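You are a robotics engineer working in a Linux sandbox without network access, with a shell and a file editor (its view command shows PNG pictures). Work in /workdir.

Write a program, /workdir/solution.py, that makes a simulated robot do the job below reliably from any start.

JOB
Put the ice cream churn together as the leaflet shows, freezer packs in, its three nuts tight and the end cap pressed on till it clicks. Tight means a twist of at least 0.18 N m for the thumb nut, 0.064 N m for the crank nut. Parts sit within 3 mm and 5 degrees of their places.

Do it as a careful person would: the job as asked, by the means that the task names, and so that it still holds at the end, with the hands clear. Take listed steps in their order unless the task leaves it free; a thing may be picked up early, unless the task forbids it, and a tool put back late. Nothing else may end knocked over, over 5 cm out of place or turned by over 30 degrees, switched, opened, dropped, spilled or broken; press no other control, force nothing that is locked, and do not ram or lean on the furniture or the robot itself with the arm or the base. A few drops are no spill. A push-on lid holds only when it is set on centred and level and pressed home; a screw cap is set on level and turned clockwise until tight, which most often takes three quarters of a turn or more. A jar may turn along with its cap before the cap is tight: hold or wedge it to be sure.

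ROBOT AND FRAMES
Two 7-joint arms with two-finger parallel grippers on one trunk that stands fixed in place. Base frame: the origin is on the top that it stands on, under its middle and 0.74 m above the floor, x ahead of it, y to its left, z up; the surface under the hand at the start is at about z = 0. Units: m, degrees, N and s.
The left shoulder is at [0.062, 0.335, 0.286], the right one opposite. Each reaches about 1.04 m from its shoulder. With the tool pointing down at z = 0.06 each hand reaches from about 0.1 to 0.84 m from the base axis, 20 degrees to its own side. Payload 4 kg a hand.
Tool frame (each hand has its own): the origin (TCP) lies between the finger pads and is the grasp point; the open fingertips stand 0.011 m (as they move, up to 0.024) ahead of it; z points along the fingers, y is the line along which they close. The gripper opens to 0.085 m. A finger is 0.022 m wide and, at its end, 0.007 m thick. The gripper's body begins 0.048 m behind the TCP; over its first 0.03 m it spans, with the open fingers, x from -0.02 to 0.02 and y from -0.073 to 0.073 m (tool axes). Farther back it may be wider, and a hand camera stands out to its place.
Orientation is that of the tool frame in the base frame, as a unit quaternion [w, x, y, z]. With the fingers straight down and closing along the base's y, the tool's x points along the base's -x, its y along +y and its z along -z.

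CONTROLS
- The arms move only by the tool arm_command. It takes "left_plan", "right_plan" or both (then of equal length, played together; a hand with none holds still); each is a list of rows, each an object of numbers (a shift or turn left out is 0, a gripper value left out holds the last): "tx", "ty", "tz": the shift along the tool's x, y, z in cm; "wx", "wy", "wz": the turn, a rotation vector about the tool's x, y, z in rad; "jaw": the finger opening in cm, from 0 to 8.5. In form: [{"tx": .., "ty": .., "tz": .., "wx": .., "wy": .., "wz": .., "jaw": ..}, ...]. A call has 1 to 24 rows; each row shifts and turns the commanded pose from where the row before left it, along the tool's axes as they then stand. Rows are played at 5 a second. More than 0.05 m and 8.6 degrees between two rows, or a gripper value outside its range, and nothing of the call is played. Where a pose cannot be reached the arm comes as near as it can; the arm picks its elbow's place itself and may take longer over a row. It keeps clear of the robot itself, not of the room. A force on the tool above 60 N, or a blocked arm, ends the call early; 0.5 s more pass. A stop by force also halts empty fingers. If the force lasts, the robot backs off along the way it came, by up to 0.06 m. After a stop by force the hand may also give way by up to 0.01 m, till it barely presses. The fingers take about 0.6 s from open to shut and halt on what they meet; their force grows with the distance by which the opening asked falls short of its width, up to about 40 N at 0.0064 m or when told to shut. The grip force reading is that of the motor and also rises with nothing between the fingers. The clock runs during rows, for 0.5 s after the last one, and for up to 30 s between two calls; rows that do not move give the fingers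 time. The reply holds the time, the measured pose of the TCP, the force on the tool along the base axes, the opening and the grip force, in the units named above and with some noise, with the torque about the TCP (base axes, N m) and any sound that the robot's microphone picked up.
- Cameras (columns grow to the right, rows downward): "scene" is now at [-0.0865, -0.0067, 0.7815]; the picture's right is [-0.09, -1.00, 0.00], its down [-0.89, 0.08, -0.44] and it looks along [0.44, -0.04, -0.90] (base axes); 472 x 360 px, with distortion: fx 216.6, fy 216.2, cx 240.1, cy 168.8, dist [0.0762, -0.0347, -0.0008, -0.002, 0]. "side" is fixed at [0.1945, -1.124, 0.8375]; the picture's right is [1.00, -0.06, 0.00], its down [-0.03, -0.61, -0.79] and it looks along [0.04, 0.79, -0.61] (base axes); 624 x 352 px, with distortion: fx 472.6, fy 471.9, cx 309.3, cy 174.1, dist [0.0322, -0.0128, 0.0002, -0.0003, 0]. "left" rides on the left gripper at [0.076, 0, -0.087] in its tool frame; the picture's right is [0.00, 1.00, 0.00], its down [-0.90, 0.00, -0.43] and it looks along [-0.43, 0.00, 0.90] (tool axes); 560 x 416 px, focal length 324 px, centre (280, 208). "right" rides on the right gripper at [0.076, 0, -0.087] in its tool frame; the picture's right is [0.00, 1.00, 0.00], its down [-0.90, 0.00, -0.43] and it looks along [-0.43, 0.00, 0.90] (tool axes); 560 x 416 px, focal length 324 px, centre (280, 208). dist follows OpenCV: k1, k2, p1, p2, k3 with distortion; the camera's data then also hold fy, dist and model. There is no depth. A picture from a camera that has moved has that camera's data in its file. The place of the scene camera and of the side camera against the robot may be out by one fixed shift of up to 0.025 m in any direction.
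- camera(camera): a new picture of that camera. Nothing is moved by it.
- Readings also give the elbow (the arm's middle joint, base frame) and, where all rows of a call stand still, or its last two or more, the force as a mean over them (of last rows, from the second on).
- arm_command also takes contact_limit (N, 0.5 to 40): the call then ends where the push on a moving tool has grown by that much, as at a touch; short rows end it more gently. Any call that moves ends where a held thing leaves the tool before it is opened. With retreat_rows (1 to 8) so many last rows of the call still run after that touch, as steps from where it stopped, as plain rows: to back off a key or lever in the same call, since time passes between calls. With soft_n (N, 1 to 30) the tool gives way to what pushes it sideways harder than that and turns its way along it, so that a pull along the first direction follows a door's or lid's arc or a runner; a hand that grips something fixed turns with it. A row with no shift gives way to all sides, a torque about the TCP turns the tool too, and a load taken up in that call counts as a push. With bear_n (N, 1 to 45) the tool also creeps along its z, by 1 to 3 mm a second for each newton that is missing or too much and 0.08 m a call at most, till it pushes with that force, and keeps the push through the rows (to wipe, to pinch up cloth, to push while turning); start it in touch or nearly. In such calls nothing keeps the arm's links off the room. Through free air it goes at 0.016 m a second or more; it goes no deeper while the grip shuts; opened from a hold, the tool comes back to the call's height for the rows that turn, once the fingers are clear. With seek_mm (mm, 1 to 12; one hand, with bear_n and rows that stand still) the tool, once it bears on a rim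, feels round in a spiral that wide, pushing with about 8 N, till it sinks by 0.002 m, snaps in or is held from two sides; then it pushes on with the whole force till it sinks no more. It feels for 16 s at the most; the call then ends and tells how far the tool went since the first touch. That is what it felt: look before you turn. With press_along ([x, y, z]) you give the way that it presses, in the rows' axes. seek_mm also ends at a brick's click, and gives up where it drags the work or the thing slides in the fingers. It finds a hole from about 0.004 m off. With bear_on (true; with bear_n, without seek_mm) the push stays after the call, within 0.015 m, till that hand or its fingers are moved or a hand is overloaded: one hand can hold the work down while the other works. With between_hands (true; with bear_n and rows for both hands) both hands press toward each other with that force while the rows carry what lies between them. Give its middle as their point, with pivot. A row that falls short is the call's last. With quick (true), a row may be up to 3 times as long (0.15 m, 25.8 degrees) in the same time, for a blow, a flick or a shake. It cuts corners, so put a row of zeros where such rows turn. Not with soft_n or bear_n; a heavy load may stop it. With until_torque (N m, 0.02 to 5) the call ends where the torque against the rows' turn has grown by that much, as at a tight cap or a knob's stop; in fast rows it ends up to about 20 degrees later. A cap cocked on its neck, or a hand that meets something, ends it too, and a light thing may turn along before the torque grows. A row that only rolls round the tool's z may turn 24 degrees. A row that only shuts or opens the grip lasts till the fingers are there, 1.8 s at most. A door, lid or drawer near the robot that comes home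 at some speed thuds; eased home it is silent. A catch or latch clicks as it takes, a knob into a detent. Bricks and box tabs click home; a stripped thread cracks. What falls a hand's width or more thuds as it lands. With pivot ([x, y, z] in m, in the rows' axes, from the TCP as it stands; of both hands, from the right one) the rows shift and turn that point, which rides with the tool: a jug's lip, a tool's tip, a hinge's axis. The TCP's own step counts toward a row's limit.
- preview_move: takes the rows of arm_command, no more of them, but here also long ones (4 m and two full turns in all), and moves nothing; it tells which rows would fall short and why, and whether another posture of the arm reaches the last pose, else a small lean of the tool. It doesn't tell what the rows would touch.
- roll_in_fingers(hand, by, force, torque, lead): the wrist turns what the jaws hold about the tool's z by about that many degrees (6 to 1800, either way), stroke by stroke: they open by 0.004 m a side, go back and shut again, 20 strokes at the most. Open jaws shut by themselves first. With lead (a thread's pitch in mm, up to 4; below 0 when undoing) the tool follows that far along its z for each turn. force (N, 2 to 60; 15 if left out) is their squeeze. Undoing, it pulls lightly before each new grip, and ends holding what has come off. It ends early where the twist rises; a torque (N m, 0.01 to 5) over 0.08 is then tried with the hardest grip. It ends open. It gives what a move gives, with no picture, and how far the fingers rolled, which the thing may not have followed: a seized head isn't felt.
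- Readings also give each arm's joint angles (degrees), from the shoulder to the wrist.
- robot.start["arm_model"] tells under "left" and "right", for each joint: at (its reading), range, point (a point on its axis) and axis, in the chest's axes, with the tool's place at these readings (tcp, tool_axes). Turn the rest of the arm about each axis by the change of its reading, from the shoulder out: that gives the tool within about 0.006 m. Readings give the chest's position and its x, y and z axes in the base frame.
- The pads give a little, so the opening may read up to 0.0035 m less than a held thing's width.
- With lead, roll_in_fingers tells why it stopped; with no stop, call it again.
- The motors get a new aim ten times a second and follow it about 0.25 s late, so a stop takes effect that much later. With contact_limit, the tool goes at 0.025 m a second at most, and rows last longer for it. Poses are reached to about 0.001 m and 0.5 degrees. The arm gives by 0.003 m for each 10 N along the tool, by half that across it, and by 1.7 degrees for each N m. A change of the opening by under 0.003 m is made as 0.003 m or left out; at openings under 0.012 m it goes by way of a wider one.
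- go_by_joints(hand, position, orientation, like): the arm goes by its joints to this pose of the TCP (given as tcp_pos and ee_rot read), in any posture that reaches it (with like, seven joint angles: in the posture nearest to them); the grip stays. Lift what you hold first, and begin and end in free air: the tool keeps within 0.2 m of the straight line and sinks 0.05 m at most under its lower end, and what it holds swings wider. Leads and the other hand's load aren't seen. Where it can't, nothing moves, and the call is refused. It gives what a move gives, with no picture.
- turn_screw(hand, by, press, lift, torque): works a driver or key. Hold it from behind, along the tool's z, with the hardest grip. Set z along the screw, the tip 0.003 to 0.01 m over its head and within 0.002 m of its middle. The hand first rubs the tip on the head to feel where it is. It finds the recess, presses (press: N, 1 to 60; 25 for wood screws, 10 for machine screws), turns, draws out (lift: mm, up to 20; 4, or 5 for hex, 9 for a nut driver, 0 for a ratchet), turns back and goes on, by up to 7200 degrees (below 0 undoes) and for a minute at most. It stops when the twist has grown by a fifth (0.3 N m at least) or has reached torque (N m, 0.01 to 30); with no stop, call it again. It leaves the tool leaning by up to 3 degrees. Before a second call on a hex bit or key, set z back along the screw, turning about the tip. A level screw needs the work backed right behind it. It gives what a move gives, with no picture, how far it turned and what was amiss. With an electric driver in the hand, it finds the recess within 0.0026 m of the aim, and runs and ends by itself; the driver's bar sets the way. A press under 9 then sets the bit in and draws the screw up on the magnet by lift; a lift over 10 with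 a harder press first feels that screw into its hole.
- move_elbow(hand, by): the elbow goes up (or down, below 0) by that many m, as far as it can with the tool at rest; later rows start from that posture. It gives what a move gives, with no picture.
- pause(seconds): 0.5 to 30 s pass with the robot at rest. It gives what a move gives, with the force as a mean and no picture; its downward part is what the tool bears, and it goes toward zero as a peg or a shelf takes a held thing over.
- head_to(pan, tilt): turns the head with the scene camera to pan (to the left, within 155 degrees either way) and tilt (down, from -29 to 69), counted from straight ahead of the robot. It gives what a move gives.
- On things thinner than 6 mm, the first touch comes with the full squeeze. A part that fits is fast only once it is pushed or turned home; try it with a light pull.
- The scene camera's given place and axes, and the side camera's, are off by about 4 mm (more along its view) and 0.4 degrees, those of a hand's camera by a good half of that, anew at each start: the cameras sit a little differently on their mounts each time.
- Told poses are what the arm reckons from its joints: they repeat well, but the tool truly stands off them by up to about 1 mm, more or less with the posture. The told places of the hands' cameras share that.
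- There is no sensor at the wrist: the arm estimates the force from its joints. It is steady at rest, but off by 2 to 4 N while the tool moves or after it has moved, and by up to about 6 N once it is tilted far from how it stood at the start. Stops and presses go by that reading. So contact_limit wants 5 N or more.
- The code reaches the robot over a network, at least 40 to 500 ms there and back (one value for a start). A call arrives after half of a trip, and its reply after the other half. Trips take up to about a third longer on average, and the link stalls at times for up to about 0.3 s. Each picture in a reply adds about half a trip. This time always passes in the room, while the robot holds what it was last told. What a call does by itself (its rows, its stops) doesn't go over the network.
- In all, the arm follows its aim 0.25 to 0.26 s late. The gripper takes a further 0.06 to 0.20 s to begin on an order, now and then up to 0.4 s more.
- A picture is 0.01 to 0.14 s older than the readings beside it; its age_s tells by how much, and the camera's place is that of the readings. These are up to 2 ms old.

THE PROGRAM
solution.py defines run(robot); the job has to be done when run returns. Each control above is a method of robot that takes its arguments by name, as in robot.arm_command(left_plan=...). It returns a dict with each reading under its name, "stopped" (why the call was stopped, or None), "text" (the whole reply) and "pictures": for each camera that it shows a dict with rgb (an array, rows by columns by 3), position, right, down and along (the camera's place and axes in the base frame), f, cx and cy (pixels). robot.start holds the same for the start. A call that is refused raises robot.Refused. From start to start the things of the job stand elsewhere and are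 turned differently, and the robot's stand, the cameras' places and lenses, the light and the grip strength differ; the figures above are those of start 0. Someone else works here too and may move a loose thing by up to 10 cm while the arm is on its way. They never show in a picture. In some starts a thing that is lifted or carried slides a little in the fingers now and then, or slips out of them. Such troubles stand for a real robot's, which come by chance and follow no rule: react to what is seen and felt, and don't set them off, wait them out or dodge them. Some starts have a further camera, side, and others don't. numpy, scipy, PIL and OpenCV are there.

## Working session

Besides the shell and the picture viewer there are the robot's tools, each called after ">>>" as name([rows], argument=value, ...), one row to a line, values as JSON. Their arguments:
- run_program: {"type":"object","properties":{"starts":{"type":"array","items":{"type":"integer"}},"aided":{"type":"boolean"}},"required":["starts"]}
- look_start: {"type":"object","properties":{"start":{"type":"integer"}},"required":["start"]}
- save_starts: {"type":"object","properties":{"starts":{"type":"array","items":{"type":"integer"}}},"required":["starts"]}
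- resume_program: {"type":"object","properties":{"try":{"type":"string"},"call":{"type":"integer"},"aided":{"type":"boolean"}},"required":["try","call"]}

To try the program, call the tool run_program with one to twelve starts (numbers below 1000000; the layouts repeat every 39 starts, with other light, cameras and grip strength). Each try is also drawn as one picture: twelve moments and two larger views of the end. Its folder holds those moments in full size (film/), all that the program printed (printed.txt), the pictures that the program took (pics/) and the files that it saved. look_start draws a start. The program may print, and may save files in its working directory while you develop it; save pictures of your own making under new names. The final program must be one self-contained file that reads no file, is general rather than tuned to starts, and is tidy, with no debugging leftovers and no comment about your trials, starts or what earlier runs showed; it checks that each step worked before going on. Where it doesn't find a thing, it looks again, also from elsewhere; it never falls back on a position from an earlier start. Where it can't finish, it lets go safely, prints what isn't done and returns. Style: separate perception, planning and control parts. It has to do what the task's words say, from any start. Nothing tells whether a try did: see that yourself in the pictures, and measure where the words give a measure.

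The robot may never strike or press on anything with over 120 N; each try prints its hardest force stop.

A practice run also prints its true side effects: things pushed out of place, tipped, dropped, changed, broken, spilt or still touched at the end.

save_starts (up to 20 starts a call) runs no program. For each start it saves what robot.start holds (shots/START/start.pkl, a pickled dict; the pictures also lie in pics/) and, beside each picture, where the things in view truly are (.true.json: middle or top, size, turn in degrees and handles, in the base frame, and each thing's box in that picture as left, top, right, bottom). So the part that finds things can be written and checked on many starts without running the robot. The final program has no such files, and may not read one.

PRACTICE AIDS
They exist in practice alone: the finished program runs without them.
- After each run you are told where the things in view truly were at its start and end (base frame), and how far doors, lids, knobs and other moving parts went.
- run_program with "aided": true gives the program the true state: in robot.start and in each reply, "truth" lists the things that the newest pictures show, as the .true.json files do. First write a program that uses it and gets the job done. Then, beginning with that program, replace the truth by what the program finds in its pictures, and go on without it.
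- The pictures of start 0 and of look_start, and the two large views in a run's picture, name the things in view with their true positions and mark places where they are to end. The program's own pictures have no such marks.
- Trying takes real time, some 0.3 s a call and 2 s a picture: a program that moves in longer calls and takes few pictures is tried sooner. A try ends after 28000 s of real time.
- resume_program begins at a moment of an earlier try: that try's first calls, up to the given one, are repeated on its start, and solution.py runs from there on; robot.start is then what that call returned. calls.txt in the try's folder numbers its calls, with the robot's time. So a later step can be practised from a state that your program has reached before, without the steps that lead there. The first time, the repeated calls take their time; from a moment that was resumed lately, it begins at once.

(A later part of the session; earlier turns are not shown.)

View /workdir/tmp/m.png

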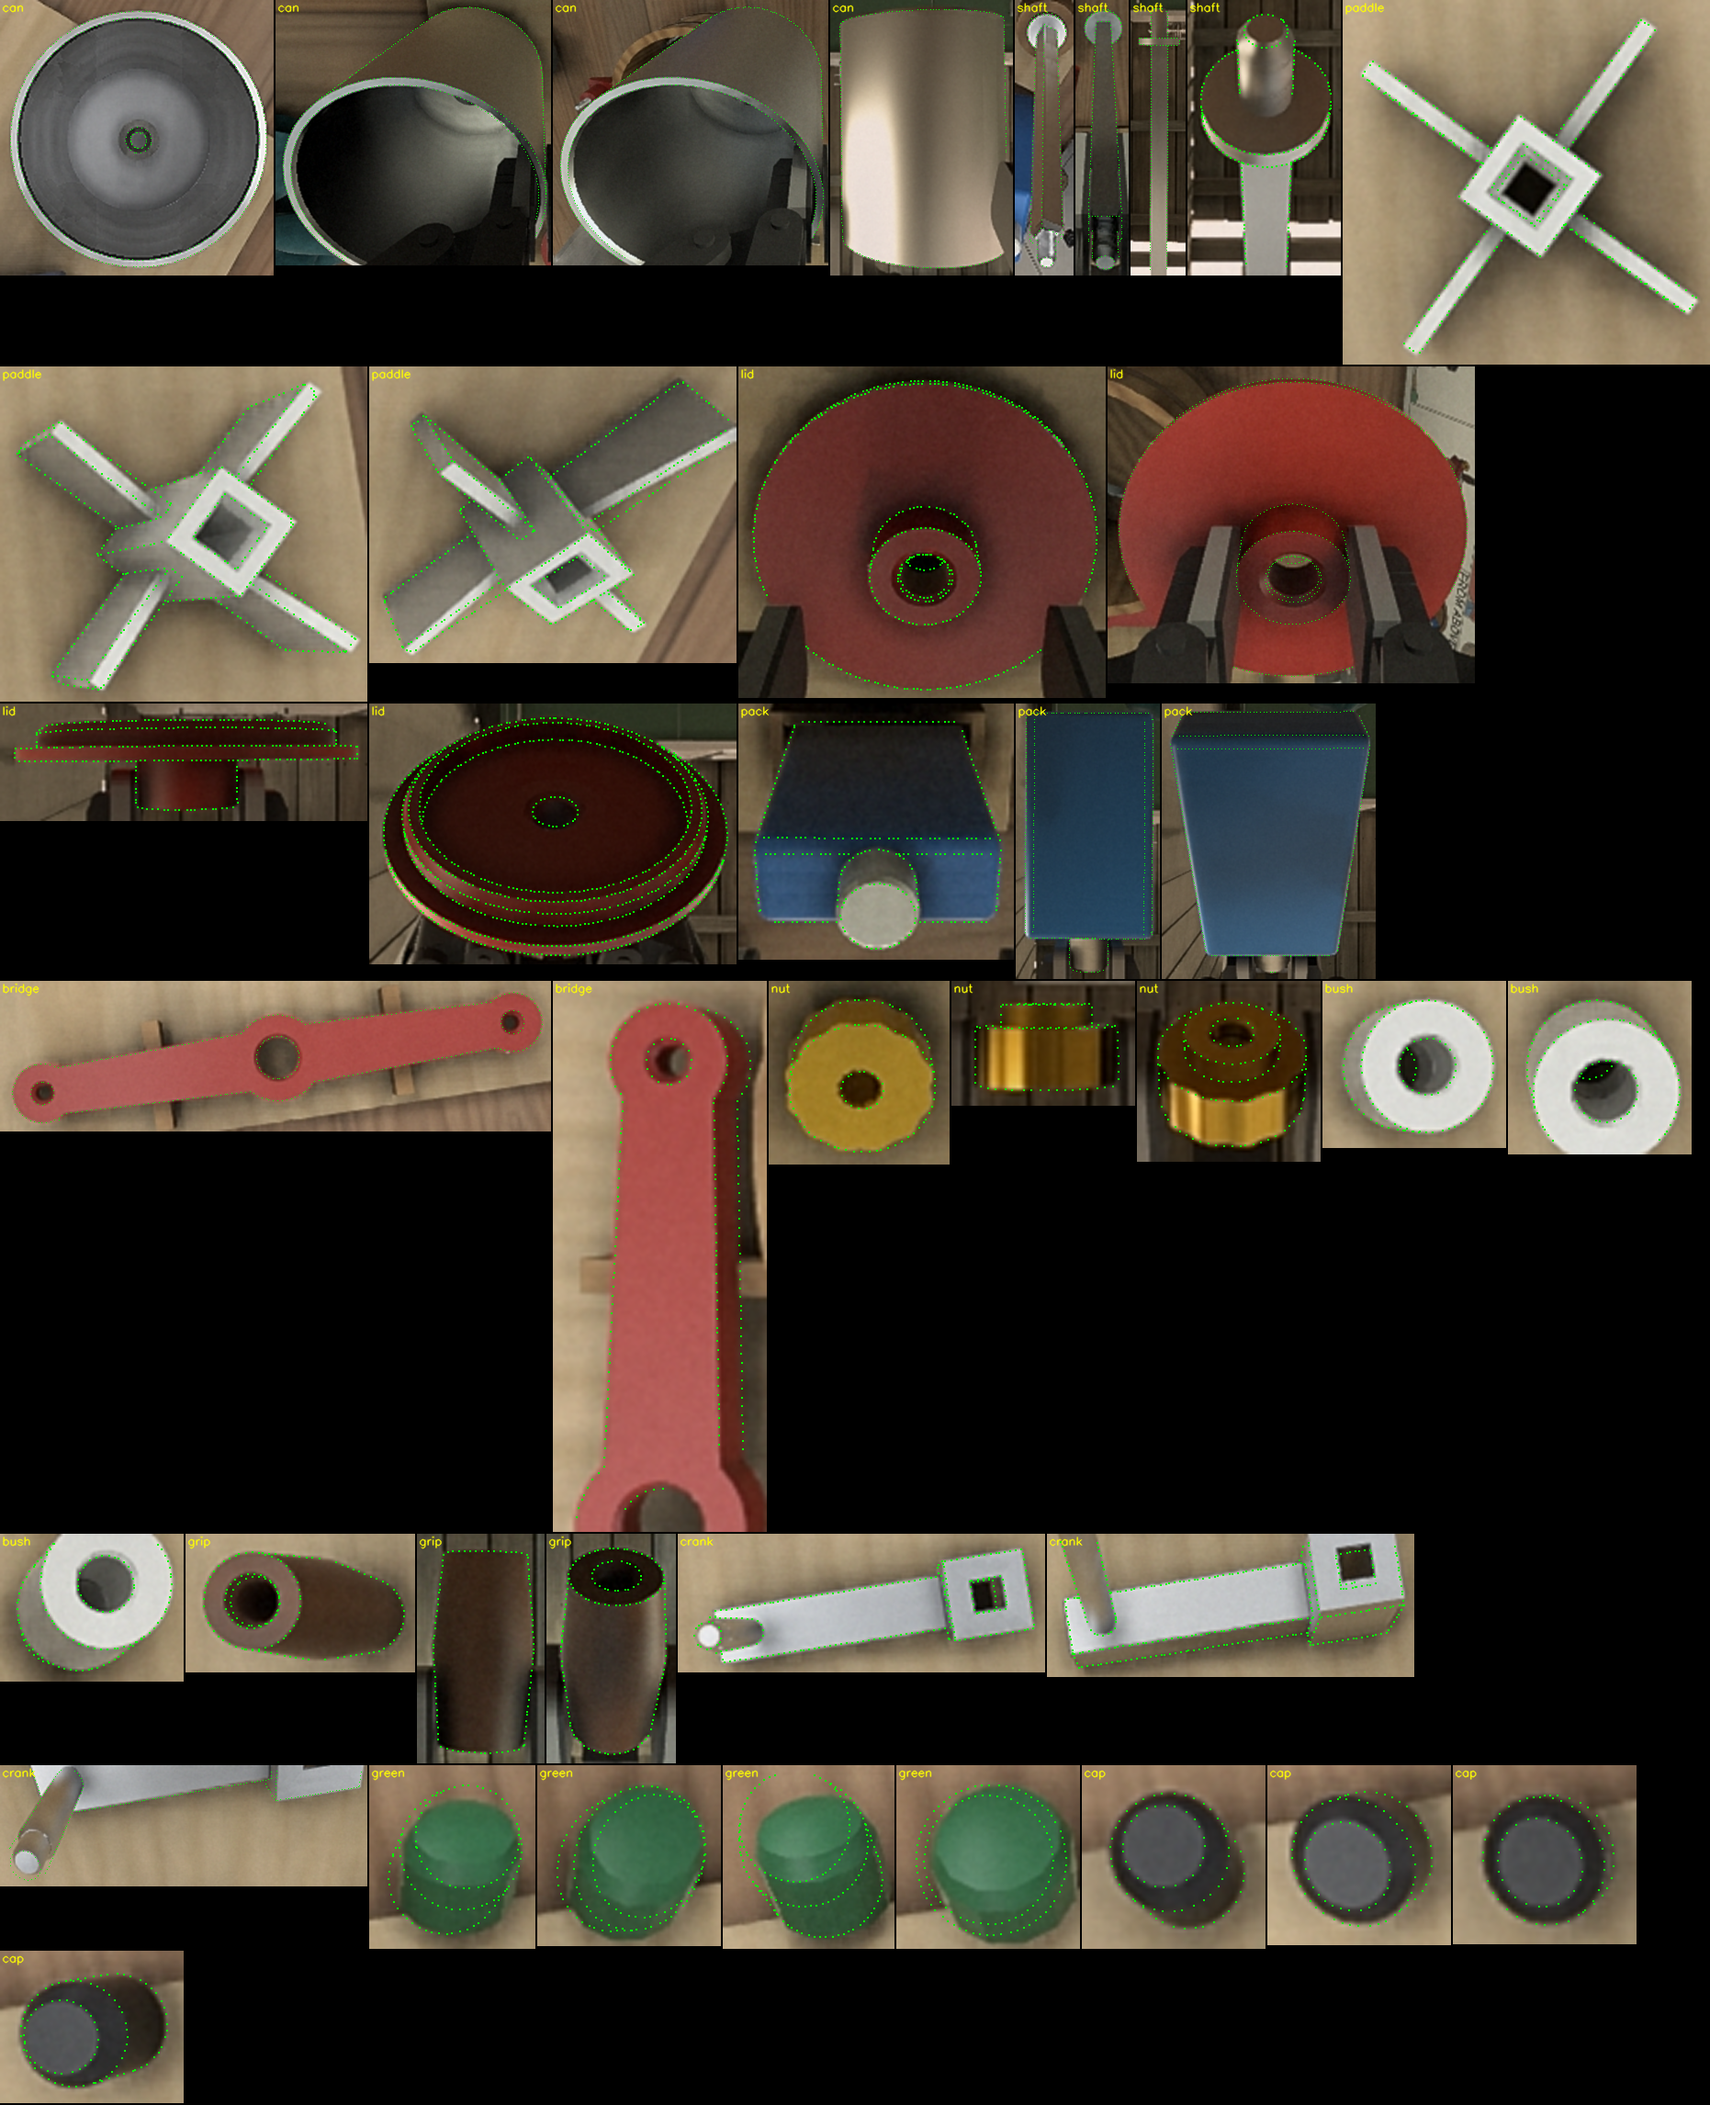

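```bash
cd /workdir; ls; ls src dev runs; wc -l src/* dev/*.py; cat src/00_head.py src/10_geometry.py
```

```text
dev
pics
runs
shots
solution.py
src
start0
tmp
dev:
ba.py
base0.py
data.py
e1.py
e2.py
e3.py
e4.py
e5.py
kin0.py
lib.py
m1.py
m2.py
mont.py
padfit.py
pfit.py
util1.py

runs:
002_start1
004_start0
005_start0
006_start0
007_start0
007_start5
007_start7
007_start9
008_start2

src:
00_head.py
10_geometry.py
20_shapes.py
30_fit.py
   17 src/00_head.py
  203 src/10_geometry.py
   33 src/20_shapes.py
  188 src/30_fit.py
   39 dev/ba.py
   50 dev/base0.py
   15 dev/data.py
   16 dev/e1.py
   32 dev/e2.py
   28 dev/e3.py
   35 dev/e4.py
   30 dev/e5.py
   39 dev/kin0.py
   45 dev/lib.py
   20 dev/m1.py
   65 dev/m2.py
   18 dev/mont.py
   39 dev/padfit.py
   44 dev/pfit.py
   24 dev/util1.py
  980 total
"""Assemble the ice cream churn of the leaflet with two arms and their hand cameras.

The file has five parts: geometry and shapes, perception (pictures to poses), planning (poses
to grasps, views and paths), control (moves of the arms) and the job itself.
Lengths are in metres and angles in degrees, except in part drawings, which are in millimetres.
"""
import itertools
from dataclasses import dataclass, field
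from functools import lru_cache

import cv2
import numpy as np
from scipy.spatial import cKDTree
from scipy.spatial.transform import Rotation

MM = 0.001
UP = np.array([0.0, 0.0, 1.0])


# ======================================================================================
# Geometry: poses are 4 x 4 matrices
# ======================================================================================

def shift(x=0.0, y=0.0, z=0.0):
    pose = np.eye(4)
    pose[:3, 3] = x, y, z
    return pose


def turn(axis, degrees):
    """Rotation about the axis 'x', 'y' or 'z'."""
    i, j = {"x": (1, 2), "y": (2, 0), "z": (0, 1)}[axis]
    c, s = np.cos(np.radians(degrees)), np.sin(np.radians(degrees))
    pose = np.eye(4)
    pose[[i, i, j, j], [i, j, i, j]] = c, -s, s, c
    return pose


def make_pose(rotation, position):
    pose = np.eye(4)
    pose[:3, :3], pose[:3, 3] = rotation, position
    return pose


def nudge(step):
    """Pose of a shift and a rotation vector (rad), given as six numbers."""
    return make_pose(cv2.Rodrigues(np.array(step[3:], float))[0], step[:3])


def step_of(pose):
    """The inverse of nudge."""
    return np.r_[pose[:3, 3], Rotation.from_matrix(pose[:3, :3]).as_rotvec()]


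def inverse(pose):
    return make_pose(pose[:3, :3].T, -pose[:3, :3].T @ pose[:3, 3])


def apply(pose, points):
    return np.asarray(points) @ pose[:3, :3].T + pose[:3, 3]


def raised(pose, height):
    return shift(z=height) @ pose


def unit(vectors):
    return vectors / np.maximum(np.linalg.norm(vectors, axis=-1, keepdims=True), 1e-12)


def wrap(degrees, period=360.0):
    return (degrees + period / 2) % period - period / 2


def bearing(vector):
    return np.degrees(np.arctan2(vector[1], vector[0]))


def heading_vector(degrees):
    return turn("z", degrees)[:3, 0]


def angle_between(a, b):
    return np.degrees(np.arccos(np.clip(unit(a) @ unit(b), -1, 1)))


def tilt_of(pose):
    return angle_between(pose[:3, 2], UP)


def gap(a, b):
    """Distance between the origins of two poses."""
    return np.linalg.norm(a[:3, 3] - b[:3, 3])


def swing(a, b):
    """The least rotation that takes direction a to direction b."""
    axis = np.cross(a, b)
    return nudge(np.r_[0, 0, 0, unit(axis) * np.arctan2(np.linalg.norm(axis), np.dot(a, b))])


def levelled(pose):
    """The pose turned about its origin so that its z points up."""
    return make_pose(swing(pose[:3, 2], UP)[:3, :3] @ pose[:3, :3], pose[:3, 3])


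def yaw_of(pose):
    return bearing(levelled(pose)[:3, 0])


def blend(a, b, share):
    """The pose a share of the way from a to b."""
    rotation = step_of(inverse(a) @ b) * [0, 0, 0, share, share, share]
    return make_pose((a @ nudge(rotation))[:3, :3], a[:3, 3] + share * (b[:3, 3] - a[:3, 3]))


class Shape:
    """A rigid body drawn in millimetres, as sharp edges, smooth walls and opaque triangles."""

    def __init__(self):
        self.edges, self.walls, self.triangles, self.hulls = [], [], [], []

    def _loft(self, rings, at, sharp_rings, sharp_sides):
        """Join closed polygons of equal corner count; returns their corners in metres."""
        rings = [apply(at, ring) * MM for ring in rings]
        for ring, sharp in zip(rings, sharp_rings):
            if sharp:
                self.edges += zip(ring, np.roll(ring, -1, axis=0))
        for a, b in zip(rings, rings[1:]):
            a_next, b_next = np.roll(a, -1, axis=0), np.roll(b, -1, axis=0)
            self.triangles += [*zip(a, a_next, b_next), *zip(a, b_next, b)]
            if sharp_sides and abs((a[0] - b[0]) @ at[:3, 2]) > 0.1 * MM:
                self.edges += zip(a, b)
        return rings

    def lathe(self, profile, at=np.eye(4), sides=32, smooth=()):
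        """Body of revolution; the profile (radius, height) runs outward, up and inward again."""
        angles = np.linspace(0, 2 * np.pi, sides, endpoint=False)
        rings = [np.c_[r * np.cos(angles), r * np.sin(angles), np.full(sides, z)]
                 for r, z in profile]
        sharp = [r > 0 and i not in smooth for i, (r, _) in enumerate(profile)]
        rings = self._loft(rings, at, sharp, False)
        for (r0, z0), (r1, z1), a, b in zip(profile, profile[1:], rings, rings[1:]):
            if z1 > z0:
                self.walls.append((a.mean(0), b.mean(0), r0 * MM, r1 * MM))
                self.hulls.append(np.r_[a[::2], b[::2]])
        return self

    def tube(self, outer, inner, z0, z1, at=np.eye(4)):
        """Box with the half sizes outer and a square-cornered hole with the half sizes inner."""
        corners = np.array([(1, 1), (-1, 1), (-1, -1), (1, -1)])
        levels = [(inner, z0), (outer, z0), (outer, z1), (inner, z1), (inner, z0)]
        rings = [np.c_[corners * half, np.full(4, z)] for half, z in levels]
        hollow = max(inner) > 0
        rings = self._loft(rings[:4 + hollow], at, [hollow, True, True, hollow, False], False)
        self.edges += zip(rings[1], rings[2])
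        self.hulls.append(np.r_[rings[1], rings[2]])
        return self

    def box(self, half, z0, z1, at=np.eye(4)):
        return self.tube(half, (0, 0), z0, z1, at)

    def prism(self, outline, z0, z1, at=np.eye(4), smooth=False):
        """Extruded polygon that runs anticlockwise and is star-shaped about its middle."""
        outline = np.asarray(outline, float)
        middle = np.tile(outline.mean(0), (len(outline), 1))
        levels = [(middle, z0), (outline, z0), (outline, z1), (middle, z1)]
        rings = [np.c_[ring, np.full(len(ring), z)] for ring, z in levels]
        rings = self._loft(rings, at, [False, True, True, False], not smooth)
        self.hulls.append(np.r_[rings[1], rings[2]])
        return self

    def finish(self, spacing=1.5):
        """Sample the edges and the surface; returns the shape, ready for use."""
        self.spacing = spacing * MM
        self.triangles = np.array(self.triangles).reshape(-1, 3, 3)
        sides = self.triangles[:, 1:] - self.triangles[:, :1]
        area = np.linalg.norm(np.cross(sides[:, 0], sides[:, 1]), axis=1) / 2
        self.triangles, area = self.triangles[area > 1e-10], area[area > 1e-10]
        self.edge_points, self.edge_tangents = sample_segments(self.edges, self.spacing)
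        self.corners = np.unique(self.triangles.reshape(-1, 3).round(6), axis=0)
        random = np.random.default_rng(0)
        count = int(area.sum() / (2 * self.spacing) ** 2)
        chosen = self.triangles[random.choice(len(area), count, p=area / area.sum())]
        inner = np.einsum("nk,nkj->nj", random.dirichlet((1, 1, 1), count), chosen)
        self.surface = np.r_[inner, self.edge_points[::2]]
        self.low, self.high = self.corners.min(0), self.corners.max(0)
        self.middle = (self.low + self.high) / 2
        self.radius = np.linalg.norm(self.corners - self.middle, axis=1).max()
        return self

    def contours(self, eye):
        """Points and tangents of all lines that may show from the eye, hidden or not."""
        outlines = []
        for a, b, r0, r1 in self.walls:
            length = np.linalg.norm(b - a)
            axis = (b - a) / length
            height = (eye - a) @ axis
            out = eye - a - height * axis
            cos = (r0 + height * (r1 - r0) / length) / max(np.linalg.norm(out), 1e-9)
            if abs(cos) < 1:
                out = unit(out)
                side = np.sqrt(1 - cos * cos) * np.cross(axis, out)
                outlines += [(a + r0 * v, b + r1 * v) for v in (cos * out + side, cos * out - side)]
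        points, tangents = sample_segments(outlines, self.spacing)
        return np.r_[self.edge_points, points], np.r_[self.edge_tangents, tangents]


def sample_segments(segments, spacing):
    """Evenly spaced points along a list of segments, with their directions."""
    if not len(segments):
        return np.zeros((0, 3)), np.zeros((0, 3))
    segments = np.array(segments)
    spans = segments[:, 1] - segments[:, 0]
    lengths = np.maximum(np.linalg.norm(spans, axis=1), 1e-9)
    ends = np.cumsum(lengths)
    stations = np.arange(spacing / 2, ends[-1], spacing)
    index = np.searchsorted(ends, stations)
    back = (ends[index] - stations) / lengths[index]
    return segments[index, 1] - back[:, None] * spans[index], unit(spans[index])
```

```bash
cd /workdir; cat src/20_shapes.py src/30_fit.py
```

```text
def fingertip(opening):
    """How far the fingertips stand ahead of the TCP."""
    return np.sqrt(0.0571 ** 2 - (opening / 2 - 0.0056) ** 2) - 0.0328


def gripper_blocks(opening):
    """Convex pieces of a hand: (half width along x, middle in x, outline in y and z), in mm."""
    a, tip = opening / 2 / MM, fingertip(opening) / MM
    finger = [(11, 0, [(a, tip - 38), (a + 7.5, tip - 38), (a + 7.5, tip), (a, tip)]),
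              (8, 0, [(a + 7, tip - 38), (a + 14, tip - 38), (a + 13, tip - 7), (a + 7, tip - 5)]),
              (20, 0, [(5, -84), (19, -84), (a + 15, tip - 46), (a + 12, tip - 36),
                       (a + 1, tip - 40)]),
              (14, 0, [(a + 8, tip - 48), (48, -80), (66 + a / 7, -72 - a / 3),
                       (a + 31, tip - 40), (a + 14, tip - 34)])]
    mirrored = [(half, x, [(-y, z) for y, z in outline[::-1]]) for half, x, outline in finger]
    body = [(20, 0, [(-45, -90), (45, -90), (42, -72), (20, -48), (-20, -48), (-42, -72)])]
    return finger + mirrored + body


@lru_cache(maxsize=None)
def gripper_shape(half_millimetres):
    shape = Shape()
    for half, x, outline in gripper_blocks(half_millimetres * MM / 2):
        shape.prism(outline, x - half, x + half, turn("z", 90) @ turn("x", 90))
    return shape.finish(8)


def gripper_bodies(view):
    if view.tool is None:
        return []
    return [(gripper_shape(round(2 * view.opening / MM)), view.tool)]


# ======================================================================================
# Perception: fitting shapes to the edges in pictures
# ======================================================================================

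class View:
    """A picture with the pose of its camera (x right, y down, z along the view)."""

    def __init__(self, rgb, camera, focal, centre, tool=None, opening=0.0):
        self.rgb, self.camera, self.focal, self.centre = rgb, camera, focal, np.array(centre)
        self.tool, self.opening = tool, opening

    @property
    def eye(self):
        return self.camera[:3, 3]

    def local(self, points):
        return (points - self.eye) @ self.camera[:3, :3]

    def project(self, points):
        """Pixels of points; the middle of the first pixel is at (0, 0)."""
        local = self.local(points)
        return local[..., :2] / np.maximum(local[..., 2:], 0.01) * self.focal + self.centre

    def ray(self, pixel):
        return unit(self.camera[:3, :3] @ np.r_[(pixel - self.centre) / self.focal, 1])

    def at_height(self, pixel, height):
        ray = self.ray(pixel)
        return self.eye + ray * (height - self.eye[2]) / min(ray[2], -0.05)

    def frames(self, pixels, margin=0):
        size = np.array(self.rgb.shape[1::-1])
        return ((pixels >= margin) & (pixels <= size - 1 - margin)).all(-1)

    def hidden(self, points, bodies, slack=1.5 * MM):
        """Which points lie behind one of the bodies, given as (shape, pose)."""
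        covered = np.zeros(len(points), bool)
        for shape, pose in bodies:
            eye = apply(inverse(pose), self.eye)
            rays = apply(inverse(pose), points) - eye
            reach = np.linalg.norm(rays, axis=1)
            along = np.clip(rays @ (shape.middle - eye) / reach ** 2, 0, 1)
            miss = np.linalg.norm(eye + along[:, None] * rays - shape.middle, axis=1)
            near = np.flatnonzero((miss < shape.radius) & ~covered)
            if not len(near):
                continue
            a, b, c = (shape.triangles - eye).transpose(1, 0, 2)
            planes = np.stack([np.cross(b, c), np.cross(c, a), np.cross(a, b)])
            volume = (planes[0] * a).sum(1)
            front = volume < -1e-13
            planes = (planes[:, front] / volume[front, None]).astype(np.float32)
            u, v, w = planes @ rays[near].T.astype(np.float32)
            beyond = (reach[near] / (reach[near] - slack)).astype(np.float32)
            covered[near] = ((np.minimum(np.minimum(u, v), w) >= 0) & (u + v + w > beyond)).any(0)
        return covered


class Contours:
    """The lines of a shape that show in a view, and the edge strength found across them."""

    STEP = 0.5
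    PLAIN = 0.12

    def __init__(self, shape, pose, view, blockers, reach, most=500):
        points, tangents = shape.contours(apply(inverse(pose), view.eye))
        points, tangents = apply(pose, points), tangents @ pose[:3, :3].T
        pixels = view.project(points)
        length = np.linalg.norm(view.project(points + shape.spacing * tangents) - pixels, axis=1)
        share = np.minimum(length / 2.5, 1) * view.frames(pixels, 3)
        share *= min(1, 2 * most / max(share.sum(), 1))
        keep = np.flatnonzero(np.diff(np.floor(np.cumsum(share)), prepend=0) > 0)
        keep = keep[~view.hidden(points[keep], [(shape, pose), *blockers])]
        points, tangents, self.pixels = points[keep], tangents[keep], pixels[keep]
        along = unit(view.project(points + 1e-4 * tangents) - self.pixels)
        self.normals = along[:, ::-1] * [-1, 1]
        self.points, self.view = points, view
        local = view.local(points)
        slope = np.c_[self.normals, -(self.normals * local[:, :2]).sum(1) / local[:, 2]]
        slope = (slope * view.focal / local[:, 2:]) @ view.camera[:3, :3].T
        lever = points - apply(pose, shape.middle)
        self.jacobian = np.c_[slope, np.cross(lever, slope)]
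        self.strength = self._strength(view.rgb, along, reach)

    def _strength(self, rgb, along, reach):
        """Contrast of edges parallel to each line, at half-pixel steps across it."""
        offsets = np.arange(-reach - 1, reach + 1.1, self.STEP)
        if not len(along):
            return np.zeros((0, len(offsets) - 4), np.float32)
        line = self.pixels[:, None] + offsets[:, None] * self.normals[:, None]
        grid = np.concatenate([line + k * along[:, None] for k in (-1.2, 0, 1.2)])
        colours = cv2.remap(rgb, grid.astype(np.float32), None, cv2.INTER_CUBIC,
                            borderMode=cv2.BORDER_REPLICATE).astype(np.float32)
        before, on, after = colours.reshape(3, len(along), -1, 3)
        mean = (before + on + after) / 3
        mix = np.float32([[0.33, 0.9, 0.5], [0.34, -0.9, 0.5], [0.33, 0, -1]])
        across = (((mean[:, 3:-1] - mean[:, 1:-3]) @ mix) ** 2).sum(-1)
        lengthwise = ((((after - before)[:, 2:-2] / 2.4) @ mix) ** 2).sum(-1)
        level = mean.mean((1, 2))[:, None] + 25
        return np.sqrt(np.maximum(across - 2 * lengthwise, 0)) / level * 4


def softened(strength):
    return strength / (strength + Contours.PLAIN)


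def search_step(strength, jacobian, spread, random):
    """The pose step, within spread, that lays the lines on the most edges (cross-entropy search)."""
    count, width = strength.shape
    rows = np.arange(count)[:, None] * width
    value = softened(strength)
    value -= 0.5 * value.mean(1, keepdims=True)
    scaled = (jacobian @ spread / Contours.STEP).astype(np.float32)
    mean, root = np.zeros(spread.shape[1]), np.eye(spread.shape[1])
    for _ in range(5):
        blur = np.sqrt(((scaled @ root) ** 2).sum(1).mean()) / 4
        table = cv2.GaussianBlur(value, (0, 1), max(blur, 0.5), borderType=cv2.BORDER_CONSTANT)
        table[:, [0, -1]] = 0
        steps = mean + random.standard_normal((200, len(mean))) @ root.T
        steps[0] = mean
        columns = np.clip(scaled @ steps.T.astype(np.float32) + width / 2, 0, width - 1)
        scores = table.ravel()[rows + columns.astype(int)].mean(0) - 0.002 * (steps ** 2).sum(1)
        best = steps[np.argsort(-scores)[:20]]
        mean = best[:8].mean(0)
        root = np.linalg.cholesky((best - mean).T @ (best - mean) / 20 + 0.1 * root @ root.T)
    return mean


def nearest_edges(strength, expected, tolerance):
    """Offset in pixels and weight of the best edge near the expected offset on each line."""
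    count, width = strength.shape
    offsets = (np.arange(1, width - 1) - (width - 1) / 2) * Contours.STEP
    left, middle, right = strength[:, :-2], strength[:, 1:-1], strength[:, 2:]
    peaks = (middle >= left) & (middle > right)
    weights = softened(middle) ** 2 * peaks
    weights = weights * np.exp(-0.5 * ((offsets - expected[:, None]) / tolerance) ** 2)
    best = np.arange(count), weights.argmax(1)
    curve = np.minimum(left[best] - 2 * middle[best] + right[best], -1e-6)
    fine = np.clip((left[best] - right[best]) / (2 * curve), -0.5, 0.5)
    return offsets[best[1]] + fine * Contours.STEP, weights[best]


def freedom(slide, lift, lean, spin, axis=UP):
    """How far a fit may move a pose: across and along an axis, and in degrees off and about it."""
    basis = swing(UP, axis)[:3, :3]
    spread = np.zeros((6, 6))
    spread[:3, :3] = basis * [slide, slide, lift]
    spread[3:, 3:] = basis * np.radians([lean, lean, spin])
    return spread


@dataclass
class Fit:
    pose: np.ndarray
    support: float
    count: int


def fit_shape(shape, pose, views, spread, blockers=(), search=True, rounds=2):
    """Move the pose, within about spread, till the shape's lines lie on edges in all views."""
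    random = np.random.default_rng(1)
    start, total = pose, np.zeros(6)
    pivot = shift(*apply(pose, shape.middle))
    support, count = 0.0, 0
    for stage in range(-search, rounds):
        nearest = min(np.linalg.norm(pivot[:3, 3] - view.eye) for view in views)
        travel = np.abs(spread[:3]).max() + 0.6 * np.abs(spread[3:]).max() * shape.radius
        wide = int(np.clip(2.5 * travel * views[0].focal / nearest, 4, 24))
        lines = [Contours(shape, pose, view, [*blockers, *gripper_bodies(view)],
                          wide if stage < 0 else 4, 250 if stage < 0 else 500) for view in views]
        strength = np.concatenate([line.strength for line in lines])
        jacobian = np.concatenate([line.jacobian for line in lines])
        count = len(strength)
        if count < 12:
            return Fit(start, 0.0, count)
        if stage < 0:
            total = search_step(strength, jacobian, spread, random)
        else:
            scaled, step = jacobian @ spread, np.zeros(6)
            for tolerance in (1.3, 1.0, 0.7, 0.7):
                offsets, weights = nearest_edges(strength, scaled @ step, tolerance)
                weighted = scaled.T * weights * min(1, 60 / count)
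                step = np.linalg.solve(weighted @ scaled + np.eye(6), weighted @ offsets - total)
            total = total + step
            support = float(np.sqrt(weights).mean())
        pose = pivot @ nudge(spread @ total) @ inverse(pivot) @ start
    return Fit(pose, support, count)
```

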